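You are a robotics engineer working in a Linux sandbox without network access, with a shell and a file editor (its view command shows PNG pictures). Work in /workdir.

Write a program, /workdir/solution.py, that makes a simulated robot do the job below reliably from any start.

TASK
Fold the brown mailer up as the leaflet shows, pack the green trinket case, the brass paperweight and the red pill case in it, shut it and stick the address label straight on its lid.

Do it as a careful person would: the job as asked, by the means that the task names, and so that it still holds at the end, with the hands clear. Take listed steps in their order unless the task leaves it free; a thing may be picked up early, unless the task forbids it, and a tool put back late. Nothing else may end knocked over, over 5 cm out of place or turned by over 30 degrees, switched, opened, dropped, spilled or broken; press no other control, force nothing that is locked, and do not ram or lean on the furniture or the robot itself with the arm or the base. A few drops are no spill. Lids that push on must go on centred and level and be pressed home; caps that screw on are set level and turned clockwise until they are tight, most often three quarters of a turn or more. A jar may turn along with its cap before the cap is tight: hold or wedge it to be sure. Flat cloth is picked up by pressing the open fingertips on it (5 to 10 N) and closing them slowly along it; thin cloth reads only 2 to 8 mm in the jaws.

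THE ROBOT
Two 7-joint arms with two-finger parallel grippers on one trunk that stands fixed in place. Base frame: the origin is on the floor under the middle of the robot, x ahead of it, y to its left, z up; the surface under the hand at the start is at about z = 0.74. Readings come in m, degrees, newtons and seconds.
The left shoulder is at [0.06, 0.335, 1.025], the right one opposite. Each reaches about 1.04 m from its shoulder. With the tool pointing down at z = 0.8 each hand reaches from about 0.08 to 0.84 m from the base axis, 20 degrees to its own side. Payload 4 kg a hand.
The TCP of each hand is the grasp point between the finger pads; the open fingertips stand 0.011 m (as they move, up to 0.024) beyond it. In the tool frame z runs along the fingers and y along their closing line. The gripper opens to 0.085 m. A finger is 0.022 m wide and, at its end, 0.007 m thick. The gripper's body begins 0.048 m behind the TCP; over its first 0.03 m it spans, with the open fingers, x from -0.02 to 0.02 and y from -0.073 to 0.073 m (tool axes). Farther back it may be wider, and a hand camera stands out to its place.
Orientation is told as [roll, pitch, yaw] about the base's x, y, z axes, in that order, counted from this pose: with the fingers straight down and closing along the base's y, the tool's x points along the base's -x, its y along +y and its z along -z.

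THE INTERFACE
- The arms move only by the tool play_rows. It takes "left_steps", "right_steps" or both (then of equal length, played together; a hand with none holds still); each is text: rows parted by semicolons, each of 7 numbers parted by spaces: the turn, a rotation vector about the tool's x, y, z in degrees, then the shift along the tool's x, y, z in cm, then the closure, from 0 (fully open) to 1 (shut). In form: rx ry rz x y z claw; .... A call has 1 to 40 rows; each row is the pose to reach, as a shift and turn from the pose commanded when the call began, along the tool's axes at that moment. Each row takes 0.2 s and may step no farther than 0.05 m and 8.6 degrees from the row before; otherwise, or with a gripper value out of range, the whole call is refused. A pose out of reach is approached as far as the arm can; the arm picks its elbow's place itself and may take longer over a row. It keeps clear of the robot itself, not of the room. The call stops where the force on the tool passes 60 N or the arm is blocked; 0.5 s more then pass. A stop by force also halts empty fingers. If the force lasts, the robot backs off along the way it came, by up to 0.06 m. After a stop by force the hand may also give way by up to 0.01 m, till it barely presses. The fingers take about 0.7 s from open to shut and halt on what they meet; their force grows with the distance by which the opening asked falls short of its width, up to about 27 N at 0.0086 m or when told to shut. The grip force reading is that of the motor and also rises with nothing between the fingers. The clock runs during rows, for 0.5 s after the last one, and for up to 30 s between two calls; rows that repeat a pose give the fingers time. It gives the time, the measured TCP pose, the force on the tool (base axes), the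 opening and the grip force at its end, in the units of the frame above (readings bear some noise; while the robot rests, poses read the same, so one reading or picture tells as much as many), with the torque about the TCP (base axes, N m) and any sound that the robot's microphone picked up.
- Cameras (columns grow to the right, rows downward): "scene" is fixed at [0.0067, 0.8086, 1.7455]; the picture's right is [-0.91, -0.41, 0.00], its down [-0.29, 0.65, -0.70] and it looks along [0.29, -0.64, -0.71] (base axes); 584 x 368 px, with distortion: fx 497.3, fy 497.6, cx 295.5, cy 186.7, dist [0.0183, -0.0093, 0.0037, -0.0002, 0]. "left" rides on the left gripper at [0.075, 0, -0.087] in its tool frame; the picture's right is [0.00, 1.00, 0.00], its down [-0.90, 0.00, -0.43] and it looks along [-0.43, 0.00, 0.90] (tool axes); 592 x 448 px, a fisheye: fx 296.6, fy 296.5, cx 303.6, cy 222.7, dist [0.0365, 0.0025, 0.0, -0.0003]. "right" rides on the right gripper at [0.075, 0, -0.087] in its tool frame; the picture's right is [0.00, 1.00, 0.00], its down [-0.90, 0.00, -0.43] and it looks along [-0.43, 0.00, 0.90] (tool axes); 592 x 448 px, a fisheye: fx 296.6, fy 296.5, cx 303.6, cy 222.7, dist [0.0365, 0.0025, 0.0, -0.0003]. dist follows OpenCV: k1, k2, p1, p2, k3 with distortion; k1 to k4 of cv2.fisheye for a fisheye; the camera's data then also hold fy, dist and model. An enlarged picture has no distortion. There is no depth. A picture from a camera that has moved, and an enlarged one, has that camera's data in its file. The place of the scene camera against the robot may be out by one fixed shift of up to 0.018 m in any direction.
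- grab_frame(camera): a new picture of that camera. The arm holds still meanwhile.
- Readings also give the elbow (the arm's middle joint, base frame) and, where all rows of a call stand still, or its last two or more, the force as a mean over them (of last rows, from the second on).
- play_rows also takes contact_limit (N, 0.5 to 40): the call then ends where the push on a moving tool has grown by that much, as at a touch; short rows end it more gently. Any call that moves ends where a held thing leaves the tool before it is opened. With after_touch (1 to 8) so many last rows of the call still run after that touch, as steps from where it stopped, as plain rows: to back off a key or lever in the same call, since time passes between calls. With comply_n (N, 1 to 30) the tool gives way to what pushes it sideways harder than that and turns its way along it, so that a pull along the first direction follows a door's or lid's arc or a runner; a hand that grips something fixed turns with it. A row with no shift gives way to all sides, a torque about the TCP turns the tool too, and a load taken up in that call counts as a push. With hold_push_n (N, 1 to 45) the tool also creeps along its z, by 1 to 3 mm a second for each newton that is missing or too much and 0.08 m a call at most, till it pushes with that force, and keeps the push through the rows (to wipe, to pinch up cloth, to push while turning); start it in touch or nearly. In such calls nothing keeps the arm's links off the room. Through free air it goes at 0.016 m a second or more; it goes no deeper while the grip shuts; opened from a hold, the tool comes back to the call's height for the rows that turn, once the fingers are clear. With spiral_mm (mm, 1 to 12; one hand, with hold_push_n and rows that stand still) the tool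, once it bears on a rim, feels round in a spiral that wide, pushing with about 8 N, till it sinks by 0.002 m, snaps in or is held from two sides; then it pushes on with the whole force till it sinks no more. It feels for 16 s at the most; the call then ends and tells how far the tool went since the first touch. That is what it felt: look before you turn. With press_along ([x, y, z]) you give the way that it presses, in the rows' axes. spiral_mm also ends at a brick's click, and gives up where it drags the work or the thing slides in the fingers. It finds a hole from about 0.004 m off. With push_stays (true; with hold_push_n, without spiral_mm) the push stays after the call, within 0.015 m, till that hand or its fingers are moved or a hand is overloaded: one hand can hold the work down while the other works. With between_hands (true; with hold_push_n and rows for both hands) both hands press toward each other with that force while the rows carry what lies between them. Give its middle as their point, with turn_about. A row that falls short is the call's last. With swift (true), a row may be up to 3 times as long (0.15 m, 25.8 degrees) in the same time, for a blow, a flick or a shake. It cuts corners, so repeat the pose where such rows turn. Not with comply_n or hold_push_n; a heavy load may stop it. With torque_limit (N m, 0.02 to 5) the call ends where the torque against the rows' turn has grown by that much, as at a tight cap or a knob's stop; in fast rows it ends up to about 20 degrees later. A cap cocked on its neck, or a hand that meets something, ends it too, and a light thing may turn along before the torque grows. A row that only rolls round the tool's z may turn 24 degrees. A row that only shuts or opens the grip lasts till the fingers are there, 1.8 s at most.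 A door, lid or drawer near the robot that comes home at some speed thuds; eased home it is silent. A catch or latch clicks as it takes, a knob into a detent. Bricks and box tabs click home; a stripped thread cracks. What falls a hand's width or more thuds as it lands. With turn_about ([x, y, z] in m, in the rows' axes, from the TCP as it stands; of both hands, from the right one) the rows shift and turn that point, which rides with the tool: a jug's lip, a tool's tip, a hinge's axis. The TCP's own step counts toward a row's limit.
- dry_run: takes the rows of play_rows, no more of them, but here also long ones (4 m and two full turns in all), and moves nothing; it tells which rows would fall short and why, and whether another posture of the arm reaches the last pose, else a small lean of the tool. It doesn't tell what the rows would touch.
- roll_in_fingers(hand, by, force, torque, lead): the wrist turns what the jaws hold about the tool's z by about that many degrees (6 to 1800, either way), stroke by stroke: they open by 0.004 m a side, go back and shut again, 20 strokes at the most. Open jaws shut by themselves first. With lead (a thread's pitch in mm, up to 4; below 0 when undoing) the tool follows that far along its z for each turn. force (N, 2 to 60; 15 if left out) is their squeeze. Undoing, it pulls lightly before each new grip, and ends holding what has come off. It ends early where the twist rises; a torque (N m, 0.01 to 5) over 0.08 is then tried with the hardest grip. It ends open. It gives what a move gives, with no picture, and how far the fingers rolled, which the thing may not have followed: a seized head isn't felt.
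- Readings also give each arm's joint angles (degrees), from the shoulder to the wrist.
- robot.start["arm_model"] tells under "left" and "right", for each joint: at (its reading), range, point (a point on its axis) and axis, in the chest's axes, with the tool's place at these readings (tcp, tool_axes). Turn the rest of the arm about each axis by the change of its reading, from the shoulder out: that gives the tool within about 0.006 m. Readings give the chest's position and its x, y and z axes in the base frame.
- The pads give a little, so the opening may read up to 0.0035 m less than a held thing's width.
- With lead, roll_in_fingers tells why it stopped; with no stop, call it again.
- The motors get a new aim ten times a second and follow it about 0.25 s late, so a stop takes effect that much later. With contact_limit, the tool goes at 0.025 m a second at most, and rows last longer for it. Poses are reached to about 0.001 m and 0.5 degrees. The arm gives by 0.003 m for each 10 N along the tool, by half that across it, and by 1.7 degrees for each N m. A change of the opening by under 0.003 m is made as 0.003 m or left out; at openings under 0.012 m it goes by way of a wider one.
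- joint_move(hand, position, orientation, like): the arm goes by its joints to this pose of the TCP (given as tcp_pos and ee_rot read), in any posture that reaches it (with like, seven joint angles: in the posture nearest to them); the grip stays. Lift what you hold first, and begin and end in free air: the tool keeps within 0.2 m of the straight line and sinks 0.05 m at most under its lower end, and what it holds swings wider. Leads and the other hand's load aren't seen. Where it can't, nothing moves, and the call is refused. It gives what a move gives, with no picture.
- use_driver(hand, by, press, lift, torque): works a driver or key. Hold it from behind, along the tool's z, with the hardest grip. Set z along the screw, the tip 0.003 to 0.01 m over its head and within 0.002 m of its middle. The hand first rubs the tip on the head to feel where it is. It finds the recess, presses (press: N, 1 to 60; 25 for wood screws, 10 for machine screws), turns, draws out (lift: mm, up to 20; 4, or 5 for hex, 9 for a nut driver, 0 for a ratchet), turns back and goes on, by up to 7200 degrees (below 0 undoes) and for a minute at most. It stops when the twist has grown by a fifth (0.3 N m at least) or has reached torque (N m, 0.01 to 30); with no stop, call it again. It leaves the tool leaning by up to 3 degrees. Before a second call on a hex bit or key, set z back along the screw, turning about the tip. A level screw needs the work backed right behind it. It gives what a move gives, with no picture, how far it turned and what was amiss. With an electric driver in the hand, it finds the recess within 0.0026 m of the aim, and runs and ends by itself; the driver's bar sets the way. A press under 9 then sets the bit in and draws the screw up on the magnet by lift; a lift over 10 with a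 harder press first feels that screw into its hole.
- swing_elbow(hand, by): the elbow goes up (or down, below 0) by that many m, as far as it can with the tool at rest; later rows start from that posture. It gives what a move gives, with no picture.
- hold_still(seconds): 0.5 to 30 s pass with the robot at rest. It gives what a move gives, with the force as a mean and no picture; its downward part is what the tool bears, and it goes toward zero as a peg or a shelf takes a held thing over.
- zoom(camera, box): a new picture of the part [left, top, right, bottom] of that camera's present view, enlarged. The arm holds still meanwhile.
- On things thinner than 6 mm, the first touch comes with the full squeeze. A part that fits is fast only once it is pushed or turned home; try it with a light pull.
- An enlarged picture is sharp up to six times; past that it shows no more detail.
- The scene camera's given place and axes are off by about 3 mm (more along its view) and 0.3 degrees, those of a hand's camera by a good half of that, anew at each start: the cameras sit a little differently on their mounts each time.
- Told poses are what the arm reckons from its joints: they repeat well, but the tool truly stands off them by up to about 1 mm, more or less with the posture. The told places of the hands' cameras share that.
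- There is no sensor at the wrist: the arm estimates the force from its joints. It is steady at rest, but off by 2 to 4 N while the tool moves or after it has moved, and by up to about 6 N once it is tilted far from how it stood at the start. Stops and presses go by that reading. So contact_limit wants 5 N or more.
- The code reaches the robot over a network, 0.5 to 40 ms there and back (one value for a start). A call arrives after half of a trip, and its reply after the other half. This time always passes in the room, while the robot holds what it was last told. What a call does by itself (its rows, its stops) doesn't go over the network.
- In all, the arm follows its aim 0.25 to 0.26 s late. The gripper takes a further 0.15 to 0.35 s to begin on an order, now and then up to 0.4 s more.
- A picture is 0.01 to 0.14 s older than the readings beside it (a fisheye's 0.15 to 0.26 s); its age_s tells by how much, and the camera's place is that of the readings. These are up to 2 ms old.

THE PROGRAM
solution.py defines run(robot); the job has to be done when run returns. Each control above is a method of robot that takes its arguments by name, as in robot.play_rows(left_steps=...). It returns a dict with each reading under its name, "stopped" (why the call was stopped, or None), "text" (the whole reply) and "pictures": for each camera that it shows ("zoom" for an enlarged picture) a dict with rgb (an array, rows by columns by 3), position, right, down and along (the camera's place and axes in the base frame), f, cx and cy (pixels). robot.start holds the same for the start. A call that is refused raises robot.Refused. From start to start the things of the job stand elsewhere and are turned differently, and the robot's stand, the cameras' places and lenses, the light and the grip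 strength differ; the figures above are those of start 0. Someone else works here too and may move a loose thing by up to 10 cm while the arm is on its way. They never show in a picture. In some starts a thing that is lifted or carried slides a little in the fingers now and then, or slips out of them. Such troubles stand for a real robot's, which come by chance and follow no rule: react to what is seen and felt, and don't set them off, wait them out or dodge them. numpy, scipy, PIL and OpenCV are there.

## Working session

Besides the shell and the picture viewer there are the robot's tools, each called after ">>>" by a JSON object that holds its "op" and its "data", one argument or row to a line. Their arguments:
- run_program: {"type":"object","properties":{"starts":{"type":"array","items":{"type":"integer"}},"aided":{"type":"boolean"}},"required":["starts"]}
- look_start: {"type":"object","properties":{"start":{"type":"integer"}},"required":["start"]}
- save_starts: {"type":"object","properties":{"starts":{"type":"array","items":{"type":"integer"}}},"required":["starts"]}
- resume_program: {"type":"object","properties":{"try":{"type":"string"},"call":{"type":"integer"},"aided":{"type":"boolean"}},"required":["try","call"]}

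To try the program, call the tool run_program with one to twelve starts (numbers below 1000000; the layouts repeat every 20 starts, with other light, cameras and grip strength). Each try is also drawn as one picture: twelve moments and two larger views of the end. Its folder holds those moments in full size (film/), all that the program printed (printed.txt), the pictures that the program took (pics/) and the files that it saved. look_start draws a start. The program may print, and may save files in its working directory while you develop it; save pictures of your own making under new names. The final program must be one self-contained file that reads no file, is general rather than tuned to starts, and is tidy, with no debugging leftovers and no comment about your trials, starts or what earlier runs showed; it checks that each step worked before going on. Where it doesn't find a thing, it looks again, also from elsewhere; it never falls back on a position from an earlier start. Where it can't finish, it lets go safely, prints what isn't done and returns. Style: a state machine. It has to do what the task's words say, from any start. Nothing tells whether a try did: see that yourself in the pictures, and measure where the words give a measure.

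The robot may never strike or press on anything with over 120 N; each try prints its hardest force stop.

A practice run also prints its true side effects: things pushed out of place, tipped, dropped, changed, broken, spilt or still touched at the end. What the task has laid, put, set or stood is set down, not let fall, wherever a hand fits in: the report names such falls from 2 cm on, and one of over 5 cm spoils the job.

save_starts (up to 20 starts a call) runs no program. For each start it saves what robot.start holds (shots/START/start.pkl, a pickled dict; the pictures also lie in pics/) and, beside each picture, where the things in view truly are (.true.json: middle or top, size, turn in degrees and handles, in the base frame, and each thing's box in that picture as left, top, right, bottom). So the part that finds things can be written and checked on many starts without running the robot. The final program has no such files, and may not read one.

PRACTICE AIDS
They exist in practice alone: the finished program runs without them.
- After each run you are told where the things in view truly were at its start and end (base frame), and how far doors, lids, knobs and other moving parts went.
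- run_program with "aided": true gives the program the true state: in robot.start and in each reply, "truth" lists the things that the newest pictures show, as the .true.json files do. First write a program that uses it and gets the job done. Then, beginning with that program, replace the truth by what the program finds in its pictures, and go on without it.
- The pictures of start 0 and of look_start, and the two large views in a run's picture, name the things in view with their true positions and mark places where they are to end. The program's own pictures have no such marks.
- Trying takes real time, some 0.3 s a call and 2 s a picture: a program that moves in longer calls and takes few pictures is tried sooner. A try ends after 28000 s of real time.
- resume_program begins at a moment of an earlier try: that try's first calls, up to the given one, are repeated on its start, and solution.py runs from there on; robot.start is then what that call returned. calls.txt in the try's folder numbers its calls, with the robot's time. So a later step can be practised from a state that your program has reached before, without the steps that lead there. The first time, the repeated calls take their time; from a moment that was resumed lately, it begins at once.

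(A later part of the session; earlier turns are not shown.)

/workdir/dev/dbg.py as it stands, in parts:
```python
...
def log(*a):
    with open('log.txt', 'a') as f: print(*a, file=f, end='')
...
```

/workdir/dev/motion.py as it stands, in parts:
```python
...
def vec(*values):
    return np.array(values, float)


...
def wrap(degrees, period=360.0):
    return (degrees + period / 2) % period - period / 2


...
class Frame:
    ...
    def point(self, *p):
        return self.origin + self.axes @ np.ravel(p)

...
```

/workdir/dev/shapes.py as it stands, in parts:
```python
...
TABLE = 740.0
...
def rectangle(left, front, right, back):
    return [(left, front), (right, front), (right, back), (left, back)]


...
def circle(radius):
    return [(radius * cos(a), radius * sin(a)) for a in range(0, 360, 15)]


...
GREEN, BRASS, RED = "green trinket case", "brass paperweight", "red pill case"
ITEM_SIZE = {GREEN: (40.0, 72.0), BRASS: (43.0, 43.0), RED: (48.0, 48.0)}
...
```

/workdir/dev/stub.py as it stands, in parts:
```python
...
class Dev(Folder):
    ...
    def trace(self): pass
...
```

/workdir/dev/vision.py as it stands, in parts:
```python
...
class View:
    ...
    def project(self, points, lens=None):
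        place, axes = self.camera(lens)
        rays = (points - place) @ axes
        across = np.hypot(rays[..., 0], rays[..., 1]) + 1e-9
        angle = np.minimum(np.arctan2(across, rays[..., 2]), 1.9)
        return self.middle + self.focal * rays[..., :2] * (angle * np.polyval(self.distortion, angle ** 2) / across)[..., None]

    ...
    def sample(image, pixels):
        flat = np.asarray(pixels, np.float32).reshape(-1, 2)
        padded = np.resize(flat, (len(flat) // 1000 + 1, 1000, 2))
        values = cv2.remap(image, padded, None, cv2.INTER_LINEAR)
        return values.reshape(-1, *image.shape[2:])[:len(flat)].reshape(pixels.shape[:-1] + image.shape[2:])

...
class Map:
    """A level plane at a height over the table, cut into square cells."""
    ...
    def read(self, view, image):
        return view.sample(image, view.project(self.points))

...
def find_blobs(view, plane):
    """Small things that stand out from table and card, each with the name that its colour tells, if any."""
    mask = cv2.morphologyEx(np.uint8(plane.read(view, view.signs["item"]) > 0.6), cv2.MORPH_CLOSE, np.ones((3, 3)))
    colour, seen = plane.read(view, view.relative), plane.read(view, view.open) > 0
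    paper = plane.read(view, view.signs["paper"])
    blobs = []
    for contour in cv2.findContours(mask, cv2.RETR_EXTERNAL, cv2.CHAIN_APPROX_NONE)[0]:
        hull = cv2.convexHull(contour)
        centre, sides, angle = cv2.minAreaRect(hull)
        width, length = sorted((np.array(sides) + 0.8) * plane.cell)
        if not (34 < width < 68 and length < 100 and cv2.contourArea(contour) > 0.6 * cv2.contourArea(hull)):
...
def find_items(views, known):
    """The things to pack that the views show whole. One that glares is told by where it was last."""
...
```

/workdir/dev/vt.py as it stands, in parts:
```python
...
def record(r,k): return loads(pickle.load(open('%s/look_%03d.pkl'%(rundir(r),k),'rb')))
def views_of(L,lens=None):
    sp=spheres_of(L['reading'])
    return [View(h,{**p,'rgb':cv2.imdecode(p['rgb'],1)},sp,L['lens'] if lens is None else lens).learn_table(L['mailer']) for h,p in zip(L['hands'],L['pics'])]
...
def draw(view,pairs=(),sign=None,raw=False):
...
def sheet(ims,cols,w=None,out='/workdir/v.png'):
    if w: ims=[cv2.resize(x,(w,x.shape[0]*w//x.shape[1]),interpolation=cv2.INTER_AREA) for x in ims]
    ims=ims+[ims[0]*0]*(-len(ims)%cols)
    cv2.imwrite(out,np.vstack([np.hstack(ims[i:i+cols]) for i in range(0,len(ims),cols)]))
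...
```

```bash
cd /workdir; W=700 dev/L 032
```

```text
== 032_start0
0survey #0 t0: lens [ 0.2  1.  -3.7 -0.   0.1  0.1 -0.9  2.   0.1  0.1 -0.1 -0.1] edge 280.5 leaf 720.0 items 3
1make_r #12 t12: w43.5 pick bra e-1,-0 w43.5 w47.6 pick red e0,-2 w47.6 w27.6 TROUBLE the green trinket case is not in the fingers {#52 left hand out of reach, approached as far as the arm can: row 9 (row 9: joint 4 at its end (1 is at the shoulder); short by 0.017 } 7 e-2,-1,0
1make_r #55 t81: w40.0 pick gre e0,-2 w40.0 goal(460,-70,-87) 11 e-1,-1,0 {#82 stopped in row 3 (right hand): the held thing left the tool; the commanded pose is now the measured one} 12 e-2,0,-0 mv58 13 e-2,-1,-0 {#94 stopped in row 3 (right hand): the held thing left the tool; the commanded pose is now the measured one} 14 e-1,-1,-0 mv57 15 e-1,-1,-0 {#106 stopped in row 3 (right hand): the held thing left the tool; the commanded pose is now the measured one} 16 e-1,0,0 mv55
2front_ #110 t146: 17 e-2,1,0 18 e-1,1,0 fw=20/21 19 e-2,0,-0 fw=?/92 rfe=-40/-39 lfe=-40/-39
3lift_w #133 t190: 20 e-1,-1,-0 21 e-1,-1,0 rw=26/27
4back_w #147 t209: {#148 right hand out of reach, approached as far as the arm can: row 12 (row 12: joint 4 at its end (1 is at the shoulder); short by 0.0} TROUBLE a move ended early (out of reach) {#153 right hand out of reach, approached as far as the arm can: row 4 (row 4: joint 4 at its end (1 is at the shoulder); short by 0.015} {#154 right hand out of reach, approached as far as the arm can: row 2 (row 2: joint 4 at its end (1 is at the shoulder); short by 0.011} 22 e-2,0,0
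4back_w #159 t228: {#160 right hand out of reach, approached as far as the arm can: row 20 (row 20: joint 4 at its end (1 is at the shoulder); short by 0.0} TROUBLE a move ended early (out of reach)
== 032_start11
0survey #0 t0: lens [ 0.6 -0.9 -0.5 -0.1 -0.1 -0.1  1.2  0.1 -0.2 -0.1  0.2  0. ] edge 331.5 leaf 864.0 items 3
1make_r #13 t30: w40.0 pick gre e-1,-2 w40.0 w42.2 pick bra e0,-0 w42.2 w48.0 pick red e-1,-2 w48.0 goal(480,-110,-87) 7 e0,0,0 8 e-1,0,0 mv26 9 e-1,0,0 10 e0,0,-0 mv10 11 e0,0,-0 12 e0,-1,-0 mv6
2front_ #85 t117: 13 e0,-1,-0 14 e-1,-1,0 fw=18/19 mv6 15 e0,0,0 fw=?/92 rfe=-41/-41 lfe=-41/-40
3lift_w #108 t159: 16 e0,0,0 17 e0,0,0 rw=27/26
4back_w #122 t177: 18 e-2,0,0 19 e0,-1,0 bw=?/88 LID=?/0 rbe=?/-18 rw=-1/-2 lbe=-17/-16 mv5
5make_r #142 t222: goal(480,-180,-80) 20 e0,-1,0 21 e0,-1,0 mv29 22 e0,-1,0 {#161 stopped in row 3 (right hand): the held thing left the tool; the commanded pose is now the measured one} 23 e-1,0,0 mv14 24 e-1,0,0 {#173 stopped in row 3 (right hand): the held thing left the tool; the commanded pose is now the measured one} 25 e0,0,-0 mv7
6ears #177 t262: 26 e0,0,-0 27 e-2,0,0 rfe=88/76 rbe=87/88
7ears #195 t295: 28 e-1,0,0 29 e0,0,0 lfe=87/86 lbe=86/89
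8side_w #214 t332: 30 e1,0,0 31 e0,0,0 liw=29/33 {#229 stopped in row 11 (left hand): the held thing left the tool; the commanded pose is now the measured one} {#233 heard: click, click} 32 e1,0,-0 low=?/96
9make_r #237 t368: goal(520,-110,-87) 33 e1,0,-0 {#245 stopped in row 6 (right hand): the held thing left the tool; the commanded pose is now the measured one} 34 e1,0,0 mv29 35 e1,0,0 lfe=90/79 {#258 stopped in row 3 (right hand): the held thing left the tool; the commanded pose is now the measured one} 36 e1,0,-0 mv13 37 e0,0,-1 lfe=90/80 38 e0,0,-0 lbe=90/79 mv7
10side_w #273 t402: 39 e-1,0,-0 40 e-1,0,-0 41 e-1,0,-0 riw=23/33 {#294 stopped in row 11 (right hand): the held thing left the tool; the commanded pose is now the measured one} {#298 heard: click, click} 42 e-2,0,-0 row=?/99 mv4
11pack #302 t446: w40.0 pick gre e-1,-2 44 e-1,0,-1 w40.0 w40.0 45 e-1,1,-0 in:g(-58,7,11)
12pack #323 t477: w41.6 pick bra e0,0 47 e-1,1,-0 rfe=90/79 rbe=90/80 w40.6 w40.6 48 e-1,0,-0 in:g(-47,-4,11) b(23,30,11)
13pack #343 t504: w48.0 pick red e-1,-1 50 e0,0,-1 w48.0 w48.0 51 e-1,0,-0 in:g(-50,-4,11) b(24,31,11) r(11,-11,12)
14wing #362 t529: 52 e-2,0,-0 53 e-1,-1,-0 lfe=90/80 54 e-1,0,-0 rw=101/104
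15wing #379 t556: 55 e1,0,-0 56 e1,0,-0 rfe=90/81 57 e-1,-1,-0 lw=101/104
16shut_l #396 t585: 58 e-2,-1,-0 59 e-1,0,-0 rbe=90/79 {#413 left hand out of reach, approached as far as the arm can: row 1 (row 1: joint 7 at its end (1 is at the shoulder); short by 0.007 } TROUBLE a move ended early (out of reach) {#417 left hand out of reach, approached as far as the arm can: row 3 (row 3: joint 7 at its end (1 is at the shoulder); short by 0.008 } {#421 left hand out of reach, approached as far as the arm can: row 1 (row 1: joint 7 at its end (1 is at the shoulder); short by 0.006 } TROUBLE a move ended early (out of reach)
== 032_start3
0survey #0 t0: lens [ 1.9  0.1  0.8  0.  -0.  -0.1  1.9  0.3 -0.9 -0.1  0.3  0.1] edge 229.5 leaf 696.0 items 3
1make_r #12 t12: w40.2 pick gre e-8,2 w40.2 w48.0 pick red e0,1 w48.0 w40.6 pick bra e-1,2 w40.6 goal(450,-210,-94) 7 e0,0,1 8 e0,0,0 mv140 9 e-1,0,0 10 e-1,0,0 mv77 11 e-1,0,0 12 e0,1,0 mv40 TROUBLE the mailer does not slide 13 e0,1,0
1make_r #95 t128: goal(470,-180,-87) 14 e0,1,0 {#102 stopped in row 3 (right hand): the held thing left the tool; the commanded pose is now the measured one} {#104 stopped in row 3 (right hand): the held thing left the tool; the commanded pose is now the measured one} 15 e0,1,-0 mv8
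2front_ #108 t142: 16 e-1,1,-0 17 e-1,1,0 fw=16/14 mv5 18 e0,0,0 fw=?/92 rfe=-39/-38 lfe=-39/-39
3lift_w #131 t185: 19 e1,0,0 20 e1,0,0 rw=27/27
4back_w #145 t206: 21 e-1,1,0 22 e0,1,-0 bw=?/89 LID=?/0 rbe=?/-19 rw=-1/-2 lbe=-18/-18 mv5
5make_r #165 t252: goal(510,-120,-87) 23 e-1,1,-0 {#172 stopped in row 4 (right hand): the held thing left the tool; the commanded pose is now the measured one} {#174 stopped in row 3 (right hand): the held thing left the tool; the commanded pose is now the measured one} 24 e0,1,-0 mv24 25 e0,1,-0 {#186 stopped in row 3 (right hand): the held thing left the tool; the commanded pose is now the measured one} 26 e-1,0,1 mv11 27 e-1,1,1 28 e-1,0,1 mv6
6ears #201 t295: 29 e-1,0,1 30 e-1,1,0 rfe=88/75 rbe=87/86
7ears #219 t327: 31 e-1,0,0 32 e0,0,0 lfe=87/87 lbe=85/88
8side_w #238 t363: 33 e0,0,0 34 e-1,0,0 liw=29/32 {#254 stopped in row 3 (left hand): the held thing left the tool; the commanded pose is now the measured one} {#257 heard: click, click} 35 e0,1,-0 low=90/98
9make_r #261 t401: goal(520,-70,-87) 36 e-1,0,-0 lfe=90/80 {#269 stopped in row 3 (right hand): the held thing left the tool; the commanded pose is now the measured one} 37 e0,1,0 low=90/99 mv27 38 e-1,1,0 lfe=90/80 39 e-1,0,-0 mv13 40 e-1,0,-0 41 e-1,0,1 mv8
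10side_w #296 t437: 42 e-1,0,0 43 e0,0,1 44 e0,0,1 riw=25/33 {#318 stopped in row 6 (right hand): the held thing left the tool; the commanded pose is now the measured one} {#321 heard: click, click} 45 e-1,0,0 row=?/89
11pack #325 t480: w40.2 pick gre e-1,0 47 e-1,1,0 rbe=90/80 rwt=93/82 w40.2 w40.2 48 e0,1,0 in:g(-58,9,11)
12pack #346 t512: w41.0 pick bra e-1,2 50 e-1,1,0 w41.0 w41.0 51 e-1,1,0 in:g(-38,4,11) b(39,27,11)
13pack #366 t540: w48.0 pick red e-1,1 53 e-1,1,0 rfe=90/79 rbe=90/80 w48.0 w48.0 {#382 stopped in row 3 (right hand): the held thing left the tool; the commanded pose is now the measured one} 54 e0,1,0 in:g(-37,4,11) b(39,27,11) r(9,-10,12)
14wing #386 t565: 55 e-1,0,0 56 e-1,0,0 57 e0,1,0 rw=100/104
15wing #403 t592: 58 e0,2,-0 59 e0,1,0 60 e0,0,-0 lw=100/104
16shut_l #420 t622: 61 e-1,0,-0 62 e-1,0,-0 {#437 left hand out of reach, approached as far as the arm can: row 1 (row 1: joint 7 at its end (1 is at the shoulder); short by 0.007 } TROUBLE a move ended early (out of reach) {#441 left hand out of reach, approached as far as the arm can: row 5 (row 5: joint 6, 7 at its end (1 is at the shoulder); short by 0.0} {#445 left hand out of reach, approached as far as the arm can: row 1 (row 1: joint 6, 7 at its end (1 is at the shoulder); short by 0.0} TROUBLE a move ended early (out of reach)
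== 032_start8
0survey #0 t0: lens [-1.3  1.4 -0.5  0.2 -0.1  0.1  1.2  2.5 -1.1  0.1  0.   0.1] edge 280.5 leaf 744.0 items 3
1make_r #13 t21: w47.6 pick red e1,-0 w47.6 w43.5 pick bra e-0,1 w43.5 w40.1 pick gre e0,-0 w40.1 goal(470,-60,-87) 7 e0,0,-0 {#60 stopped in row 3 (right hand): the held thing left the tool; the commanded pose is now the measured one} 8 e0,0,-0 mv127 9 e0,1,-0 {#72 stopped in row 3 (right hand): the held thing left the tool; the commanded pose is now the measured one} 10 e0,0,0 mv65 11 e1,0,0 {#84 stopped in row 3 (right hand): the held thing left the tool; the commanded pose is now the measured one} 12 e0,0,0 mv33 TROUBLE the mailer does not slide 13 e0,0,0
1make_r #99 t138: goal(468,-27,-84)
2front_ #99 t138: 14 e-1,0,0 15 e-1,0,-0 fw=14/13 mv5 TROUBLE the front wall stands at 13 degrees 16 e0,0,-0
2front_ #124 t175: 17 e-1,0,-0 {#131 stopped in row 3 (left hand): the force on the tool passed its limit at 60 N (the readings are from after the stop); the commanded} TROUBLE a move ended early (stopped in row 3 (left hand): the force on the tool passed its limit at 60 N (the readings are from after the stop); the commanded pose is now the measured one)
```

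```bash
cd /workdir
sed -n '/^40[3-9] \|^41[0-7] /p' runs/032_start11/trace.txt | cut -c1-110; echo; sed -n '/^10[0-9] \|^11[0-9] \|^12[4-9] \|^13[0-3] /p' runs/032_start8/trace.txt | cut -c1-200 | sed -E 's/ q[-0-9,]+//g'; grep -n "def lift_edge" -A22 dev/fold_old.py;  grep -n "def front_wall" -A16 dev/fold_old.py
```

```text
403 hold t593 l[472 101 973] F[-1  0  0] w0.0 q-38,29,-69,118,12,21,131 r[ 512 -244  815] F[ 0 -1 13] w0.0 q-5
406 play t596 l[ 525   33 1019] F[-1  1 -1] w49.6 q-4,35,-46,77,10,64,96 r[ 512 -244  815] F[-1 -1 13] w0.0 q-
407 play t598 l[587 -95 947] F[ 0 -1  0] w49.6 q20,52,-29,53,7,68,48 r[ 512 -244  815] F[ 0 -1 13] w0.0 q-59,9
408 play t600 l[587 -93 950] F[-1  0  0] w2.9 q20,51,-29,53,7,69,48 r[ 512 -244  815] F[ 0 -1 13] w0.0 q-59,98
409 play t604 l[583 -94 903] F[-5 -1  4] w2.9 q95,83,60,113,-42,-43,45 r[ 513 -244  815] F[ 1 -1 12] w0.0 q-59
410 hold t610 l[583 -94 903] F[-4 -1  4] w2.9 q95,84,60,113,-42,-44,45 r[ 513 -244  815] F[ 1 -1 12] w0.0 q-59
411 play t614 l[477 -83 922] F[ 0 -1  0] w30.1 q94,57,36,126,-51,-56,70 r[ 513 -244  815] F[ 1 -1 12] w0.0 q-5
412 play t618 l[ 485 -106  991] F[ 0  0 -2] w60.5 q27,48,-63,75,-111,-82,176 r[ 513 -244  815] F[ 0 -1 12] w0.
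413 play t619 l[ 495 -107  987] F[ 0 -1  0] w65.6 q23,67,-96,71,-88,-106,175 r[ 513 -245  815] F[ 0 -1 11] w0.
417 play t621 l[ 493 -105  997] F[0 0 0] w77.4 q23,64,-92,70,-91,-104,175 r[ 513 -245  815] F[ 0 -1 11] w0.0 q

100 play t143 l[516  88 914] F[0 1 0] w0.0 r[ 381 -167  914] F[-1  0  1] w0.0
101 play t147 l[517 -25 846] F[0 0 0] w0.0 r[330 -56 854] F[-2  0  2] w0.0
102 hold t148 l[518 -25 846] F[0 0 0] w0.0 r[330 -56 854] F[-2 -1  2] w0.0
105 play t149 l[518 -26 770] F[-1  0  1] w0.0 r[330 -56 854] F[-2 -1  2] w0.0
106 play t151 l[518 -26 766] F[-8  5 28] w0.0 r[330 -56 855] F[-2 -1  1] w0.0
107 play t152 l[519 -27 766] F[-8  5 29] w0.0 r[342 -56 768] F[-3 -1  0] w0.0
108 play t153 l[520 -27 766] F[-1  4 25] w0.0 r[353 -55 764] F[-14  -4   6] w0.0
109 play t155 l[522 -27 766] F[ 0  3 25] w0.0 r[380 -52 808] F[-5 -1 -2] w0.0
110 play t157 l[522 -27 766] F[-4  4 27] w0.0 r[318 -58 839] F[-2  0  0] w0.0
111 hold t158 l[522 -27 766] F[-4  4 27] w0.0 r[318 -58 839] F[-2  0  0] w0.0
117 play t162 l[516 -10 823] F[ 0  0 -1] w11.9 r[319 -58 839] F[-2  0  0] w0.0
118 play t164 l[516 -11 823] F[ 0  0 -1] w11.9 r[319 -58 914] F[-2 -1 -2] w11.9
119 play t166 l[516 -11 823] F[ 0  0 -1] w11.9 r[ 319  -78 1015] F[-3  0 -1] w11.9
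125 play t179 l[516  87 899] F[0 0 0] w0.0 r[ 385 -168  914] F[-2 -2  1] w0.0
126 play t183 l[517 -24 829] F[0 0 0] w0.0 r[332 -58 854] F[-1  0  1] w0.0
127 hold t184 l[518 -24 830] F[0 0 0] w0.0 r[332 -58 854] F[-1  0  1] w0.0
130 play t185 l[518 -26 766] F[-6  3 21] w0.0 r[332 -58 854] F[-1  0  0] w0.0
131 play t187 l[519 -25 767] F[-2  0  5] w0.0 r[332 -58 854] F[-1 -1  0] w0.0
67:    def lift_edge(self, hand, hinge, outward, length, axes, bite, angle, brace=0.0):
68-        """Presses an upright finger against the edge of a flat panel and carries the edge up by friction."""
69-        def at(degrees, radius, height=None):
70-            rise = radius * sin(degrees) - 1.5
71-            return Pose(hinge + outward * (radius * cos(degrees) + 7) + Z * (rise if height is None else height), axes)
72-
73-        self.move({hand: at(0, length + 6, 4)}, 180)
74-        holder = HANDS[hand == "left"]
75-        held = self.now(holder)
76-        self.move({hand: [at(0, length + 6), at(0, length + 5), at(0, length - bite)],
77-                   holder: [held, held, held.moved(brace * outward)]}, 35)
78-        self.move({hand: [at(angle * k, length - bite * (1 - 0.45 * k)) for k in np.linspace(1 / 6, 1, 6)]}, 100)
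79-        lifted = self.lag(hand) @ outward
80-        self.mark('lifted %.1f' % lifted)
81-        self.move({hand: at(0, length + 8, length * sin(angle) - 4), holder: held}, 120)
82-        return lifted
83-
84-    def press_crease(self, paths):
85-        self.move(paths, 50)
86-        self.mark('press')
87-        self.arms.wait(SETTING_TIME + 1)
88-        self.mark('set', 'lrs')
89-
90:    def front_wall(self):
91-        spot = Pose(vec(8, 50, CARD), leaning(-1, 12, Y))
92-        edge = aim(-Z, -X)
93-        above = Pose(vec(15, -128, 90), edge)
94-        self.move({"left": [Pose(vec(-90, 60, 150), aim(-Z, X)), spot.moved(90 * Z)],
95-                   "right": [Pose(vec(120, -100, 150), aim(-Z, -X - Y)), above]}, 200)
96-        self.hold_down(-1, spot, 30)
97-        self.locate()
98-        self.lift_edge("right", vec(15, -HALF_DEPTH, 0), -Y, WALL, edge, 12, 60, 4)
99-        self.locate()
100-
101-        def at(angle, radius, lean, press=0.0):
102-            foot, up, out = wall_axes(-1, angle)
103-            return touching(foot + 35 * X + up * radius, out, leaning(1, lean), press)
104-
105-        upright = leaning(1, 0)
106-        carry = [Pose(vec(35, -HALF_DEPTH - WALL * cos(a) - 12, WALL * sin(a) - 14), upright) for a in (20, 35, 50, 65)]
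```

```bash
cd /workdir; cat > dev/Q.py <<'E'
"""Q.py run : per step, joint margins seen at the ends of calls"""
import sys,re,glob,numpy as np
LIM=np.array([[-175,175],[-126,126],[-175,175],[2,145],[-175,175],[-117,117],[-175,175]])
for d in sorted(glob.glob('/workdir/runs/%s*'%sys.argv[1])):
    steps=[(int(n),t) for t,n in re.findall(r'^(\d+\w+) #(\d+)',open(d+'/log.txt').read(),re.M)]; W={}
    for l in open(d+'/trace.txt'):
        n=int(l.split()[0]); tag=[t for k,t in steps if k<n][-1]
        for h,q in zip('lr',re.findall(r' q([-0-9,]+)',l)):
            q=np.array(q.split(','),float); m=np.minimum(q-LIM[:,0],LIM[:,1]-q); m[5]=min(m[5],q[5]+8)
            if m.min()<W.get((tag,h),(float(sys.argv[2]) if len(sys.argv)>2 else 10,))[0]: W[tag,h]=m.min(),'#%d j%d=%.0f'%(n,m.argmin()+1,q[m.argmin()])
    print(d[14:],'; '.join('%s %s%s'%(t,h,v[1]) for (t,h),v in W.items()))
E
python3 dev/Q.py 032 12
cat > /tmp/a.py <<'E'
exec(open('/workdir/dev/vt.py').read())
ims=[]
for r,ks in (('032_0',(5,6)),('032_3',(4,))):
  for k in ks:
    L=record(r,k); v=views_of(L)[0]; I=find_items([v],L['items'])
    print(r,k,{n[:3]:(np.int32(f.origin[:2]),int(f.yaw),L['T'].get(n,{}).get('centre'),L['T'].get(n,{}).get('yaw')) for n,f in I.items()})
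    ims.append(draw(v))
sheet(ims,3,500)
E
python3 /tmp/a.py; sed -n '/^3[6-9] \|^4[0-9] /p' runs/032_start0/trace.txt | sed -E 's/ q[-0-9,]+//g; s/l\[.*r\[/r[/'
```

```text
032_start0 1make_r r#52 j7=166; 1make_r l#52 j4=145; 3lift_w r#134 j7=176; 4back_w l#156 j4=142; 4back_w r#152 j4=1
032_start11 1make_r l#59 j7=167; 3lift_w l#113 j7=168; 6ears r#184 j7=175; 7ears l#207 j6=-27; 8side_w l#226 j6=-3; 10side_w r#294 j6=-42; 12pack r#332 j6=-1; 14wing r#372 j7=173; 14wing l#376 j7=165; 16shut_l r#418 j7=168; 16shut_l l#421 j6=-110
032_start3 1make_r l#52 j7=175; 4back_w l#151 j6=-5; 6ears r#208 j7=164; 7ears l#231 j6=-10; 8side_w l#257 j6=1; 9make_r l#270 j7=166; 10side_w r#321 j6=-37; 14wing r#396 j7=168; 14wing l#400 j7=175; 16shut_l l#445 j6=-118; 16shut_l r#442 j7=164
032_start8 1make_r l#53 j7=168; 1make_r r#96 j7=169; 2front_ l#121 j7=165; 2front_ r#121 j7=175
032_0 5 {'red': (array([ 339, -246], dtype=int32), 95, [0.338, -0.247, 0.749], 55.0)}
032_0 6 {'gre': (array([ 626, -236], dtype=int32), 75, [0.625, -0.235, 0.748], 74.0)}
032_3 4 {'bra': (array([ 487, -198], dtype=int32), 135, [0.491, -0.197, 0.748], -27.0), 'gre': (array([ 308, -333], dtype=int32), 45, [0.315, -0.329, 0.748], -136.0)}
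36 play t56 r[ 420 -530  768] F[0 0 1] w47.6
37 play t58 r[ 420 -530  766] F[0 0 1] w54.5
38 play t59 r[ 420 -530  840] F[0 0 0] w54.5
39 play t62 r[ 420 -530  840] F[0 0 0] w54.5
40 play t66 r[ 635 -238  829] F[0 0 0] w74.8
41 hold t67 r[ 635 -239  830] F[0 0 0] w74.8
43 play t68 r[ 627 -238  784] F[0 0 0] w60.8
44 play t69 r[ 627 -236  764] F[ 0 -1  1] w60.8
45 play t71 r[ 626 -237  769] F[0 0 0] w27.6
49 play t73 r[ 626 -237  843] F[0 0 0] w39.6
```

View /workdir/v.png

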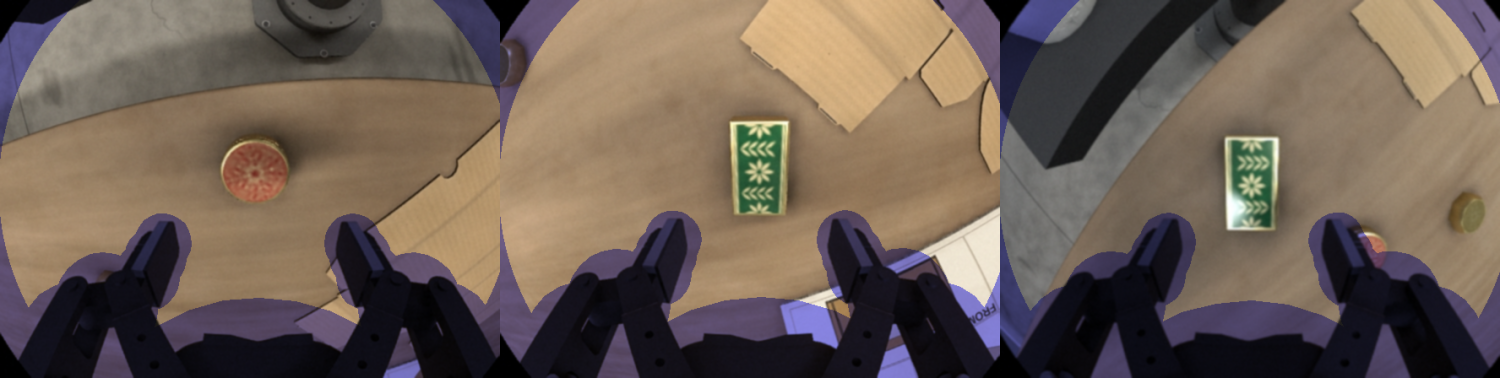

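```bash
cd /workdir; cat > /tmp/a.py <<'E'
exec(open('/workdir/dev/vt.py').read())
L=record('032_3',4); v=views_of(L)[0]
pl=Map((255,-390),(375,-270),.4,9)
im=draw(v); a=pl.read(v,im); s=pl.read(v,draw(v,sign='item'))
t=L['T'][GREEN]; f=Frame((*vec(*t['centre'][:2])*1000,TABLE),t['yaw'])
P=np.int32([(f.point(x,y,0)[:2]-pl.low)/.4 for x,y in rectangle(-20,-36,20,36)])
for x in (a,s): cv2.polylines(x,[P],True,(0,0,255),1)
sheet([a,s],2)
print(L['reading']['right_tcp_pos'], [ (k,record('032_0',k)['T'].get(GREEN,{}).get('centre')) for k in (6,7,8,9)])
E
python3 /tmp/a.py
```

```text
[0.325, -0.3393, 0.8307] [(6, [0.625, -0.235, 0.748]), (7, [0.718, -0.232, 0.748]), (8, [0.718, -0.232, 0.748]), (9, [0.718, -0.232, 0.748])]
```

View /workdir/v.png

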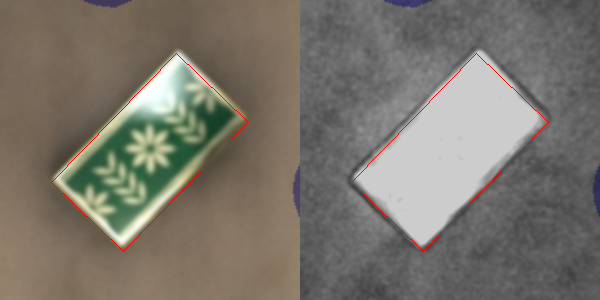

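```bash
cd /workdir; cat > dev/t5.py <<'E'
"""item errors over recorded looks"""
exec(open('/workdir/dev/vt.py').read())
import os
res={n:[] for n in ITEM_SIZE}; miss={n:[] for n in ITEM_SIZE}; false=[]
for d in sorted(sum([glob.glob('/workdir/runs/%s*'%a) for a in sys.argv[1:]],[])):
    r=d.split('/')[-1].replace('start','')
    for f in sorted(glob.glob(d+'/look_*.pkl')):
        k=int(f[-7:-4]); L=record(r,k)
        if len(L['hands'])>1 and k>3: continue
        for v in views_of(L):
            known={n:Frame((*vec(*L['T'][n]['centre'][:2])*1000,TABLE),0) for n in ITEM_SIZE if n in L['T']}
            I=find_items([v],known)
            for n in ITEM_SIZE:
                if n in I and n not in known: false.append((r,k,v.hand[0],n[:3],np.int32(I[n].origin[:2])))
                if n not in known: continue
                p=known[n].origin; dist=np.linalg.norm(p-v.told_place); close=len(L['hands'])==1 and dist<240
                if n in I:
                    e=np.linalg.norm(I[n].origin-p); ey=abs(wrap(I[n].yaw-L['T'][n]['yaw'],180)) if n==GREEN else 0
                    if close: res[n].append(e)
                    if e>(3.2 if close else 12) or ey>4: false.append((r,k,v.hand[0],n[:3],'e%.0f y%.0f'%(e,ey),close))
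                elif (close or dist<450) and view_ok(v,p): miss[n].append((r,k,v.hand[0],int(dist)))
for n in ITEM_SIZE: print(n,len(res[n]),'mean %.1f max %.1f'%(np.mean(res[n]),np.max(res[n])),'missed',miss[n])
print(false)
E
cat >> dev/vt.py <<'E'
def view_ok(v,p): return v.sample(v.open,v.project(p+np.pad(np.array(circle(48)),((0,0),(0,1))))).all()
E
python3 dev/t5.py 031 032; sed -i 's/view.signs\["item"\]) > 0.6), cv2.MORPH_CLOSE, np.ones((3, 3)))/view.signs["item"]) > 0.8), cv2.MORPH_CLOSE, np.ones((3, 3)))\n    mask = cv2.morphologyEx(mask, cv2.MORPH_OPEN, np.ones((2, 2)), anchor=(0, 0))/' dev/vision.py; sed -i '/MORPH_OPEN/d' dev/vision.py;  python3 dev/t5.py 031 032; grep -h -A1 "^lifted" runs/0{12,17,18,20,22}*/log.txt | grep -E "^lifted|FW" | cut -c1-150 | head -20
```

```text
green trinket case 8 mean 2.5 max 8.3 missed [('031_5', 3, 'r', 332)]
brass paperweight 7 mean 1.3 max 2.7 missed []
red pill case 6 mean 1.4 max 1.9 missed [('031_5', 3, 'r', 360)]
[('032_3', 4, 'r', 'gre', 'e8 y1', np.True_)]
green trinket case 8 mean 1.7 max 2.2 missed [('031_5', 3, 'r', 332)]
brass paperweight 7 mean 1.7 max 3.2 missed [('031_4', 1, 'r', 442)]
red pill case 6 mean 1.4 max 2.1 missed []
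[('031_10', 1, 'l', 'red', 'e19 y0', False), ('031_5', 1, 'l', 'red', 'e13 y0', False), ('032_3', 5, 'r', 'bra', 'e3 y0', np.True_)]
```

```bash
cd /workdir; for r in 011_start15 012_start17 017_start17 018_start17 020_start17 022_start17 022_start37 022_start57; do echo $r $(grep -E "FW=" runs/$r/log.txt | head -3 | sed -E 's/ t=[0-9]+//; s/[RL]\[[^]]*\]//g' | cut -c1-140 | tr '\n' '|'); done
```

```text
011_start15 #6 l60 e[1.8 -7. 0.5] F[2.4 -10. 5.9] FW=50 |486,16,741 y-89 t0|#7 rel e[0.5 0.1 0.5] F[-1.5 1. 0.8] FW=20 |486,16,741 y-89 t0|#9 f e[-0.4 -4.2 -0.2] F[-3.4 -5.4 1. ] FW=116 lO=1 |491,16,741 y-89 t0|
012_start17
017_start17 #39 06 bw grip e[0,0,17] F[-9,-5,40] e[1,0,1] F[4,2,-3] w3.1 FW=78 rW=40 |471,-32,741 y-79 t0|#41 07 bw 60 e[1,0,0] F[4,5,-3] w3.1 FW=78 BW=57 LID=4 rW=14 |471,-32,741 y-79 t0|#44 08 bw over e[5,4,5] F[7,9,8] w14.3 FW=78 BW=108 lW=-20 rW=13 |468,-35,741 y-81 t0|
018_start17 #39 06 bw grip e[0,0,17] F[-7,-3,43] e[0,-1,0] F[2,0,-2] w3.1 FW=78 rW=40 |471,-32,742 y-79 t0|#41 07 bw 104 e[1,0,2] F[2,3,1] w2.9 FW=78 BW=99 rW=-7 |470,-33,741 y-80 t0|#57 11 ear over e[1,0,14] F[-10,-3,31] e[0,0,0] F[0,0,-1] FW=78 BW=76 rbe=133 rW=-4 |462,-40,741 y-73 t0|
020_start17 #12 01 lifted 6.8 e[1,8,14] F[-5,4,27] e[1,-7,1] F[1,-12,5] FW=50 |468,-31,741 y-79 t0|#18 02 press -1.1 e[1,1,14] F[-5,-3,29] e[0,-6,7] F[4,-12,17] FW=148 lfe=-28 rfe=-28 |469,-31,741 y-79 t0|#20 03 set FW=153 lfe=-53 rfe=-53 |469,-31,741 y-79 t0|
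022_start17 #12 01 lifted 5.5 e[2,8,16] F[-3,3,23] e[1,-6,0] F[4,-10,2] FW=47 |471,-31,741 y-79 t0|#17 02 press e[2,4,16] F[-5,-2,25] e[0,-4,12] F[5,-13,24] FW=151 lfe=-36 rfe=-36 |472,-31,741 y-79 t0|#21 03 set FW=159 lfe=-72 rfe=-72 |472,-31,741 y-79 t0|
022_start37 #12 01 lifted 6.2 e[3,7,16] F[-2,2,26] e[2,-7,0] F[1,-13,5] FW=49 |470,-31,741 y-80 t0|#17 02 press e[3,4,16] F[-2,-2,25] e[0,-5,12] F[4,-13,28] FW=150 lfe=-36 rfe=-36 |471,-31,741 y-79 t0|#21 03 set FW=160 lfe=-74 rfe=-74 |471,-31,741 y-79 t0|
022_start57 #12 01 lifted 6.4 e[2,8,17] F[-6,2,23] e[2,-7,0] F[3,-11,5] FW=48 |469,-31,741 y-80 t0|#17 02 press e[2,4,17] F[-6,-3,25] e[0,-5,12] F[3,-13,27] FW=150 lfe=-36 rfe=-36 |469,-31,741 y-80 t0|#21 03 set FW=160 lfe=-74 rfe=-74 |469,-31,741 y-80 t0|
```

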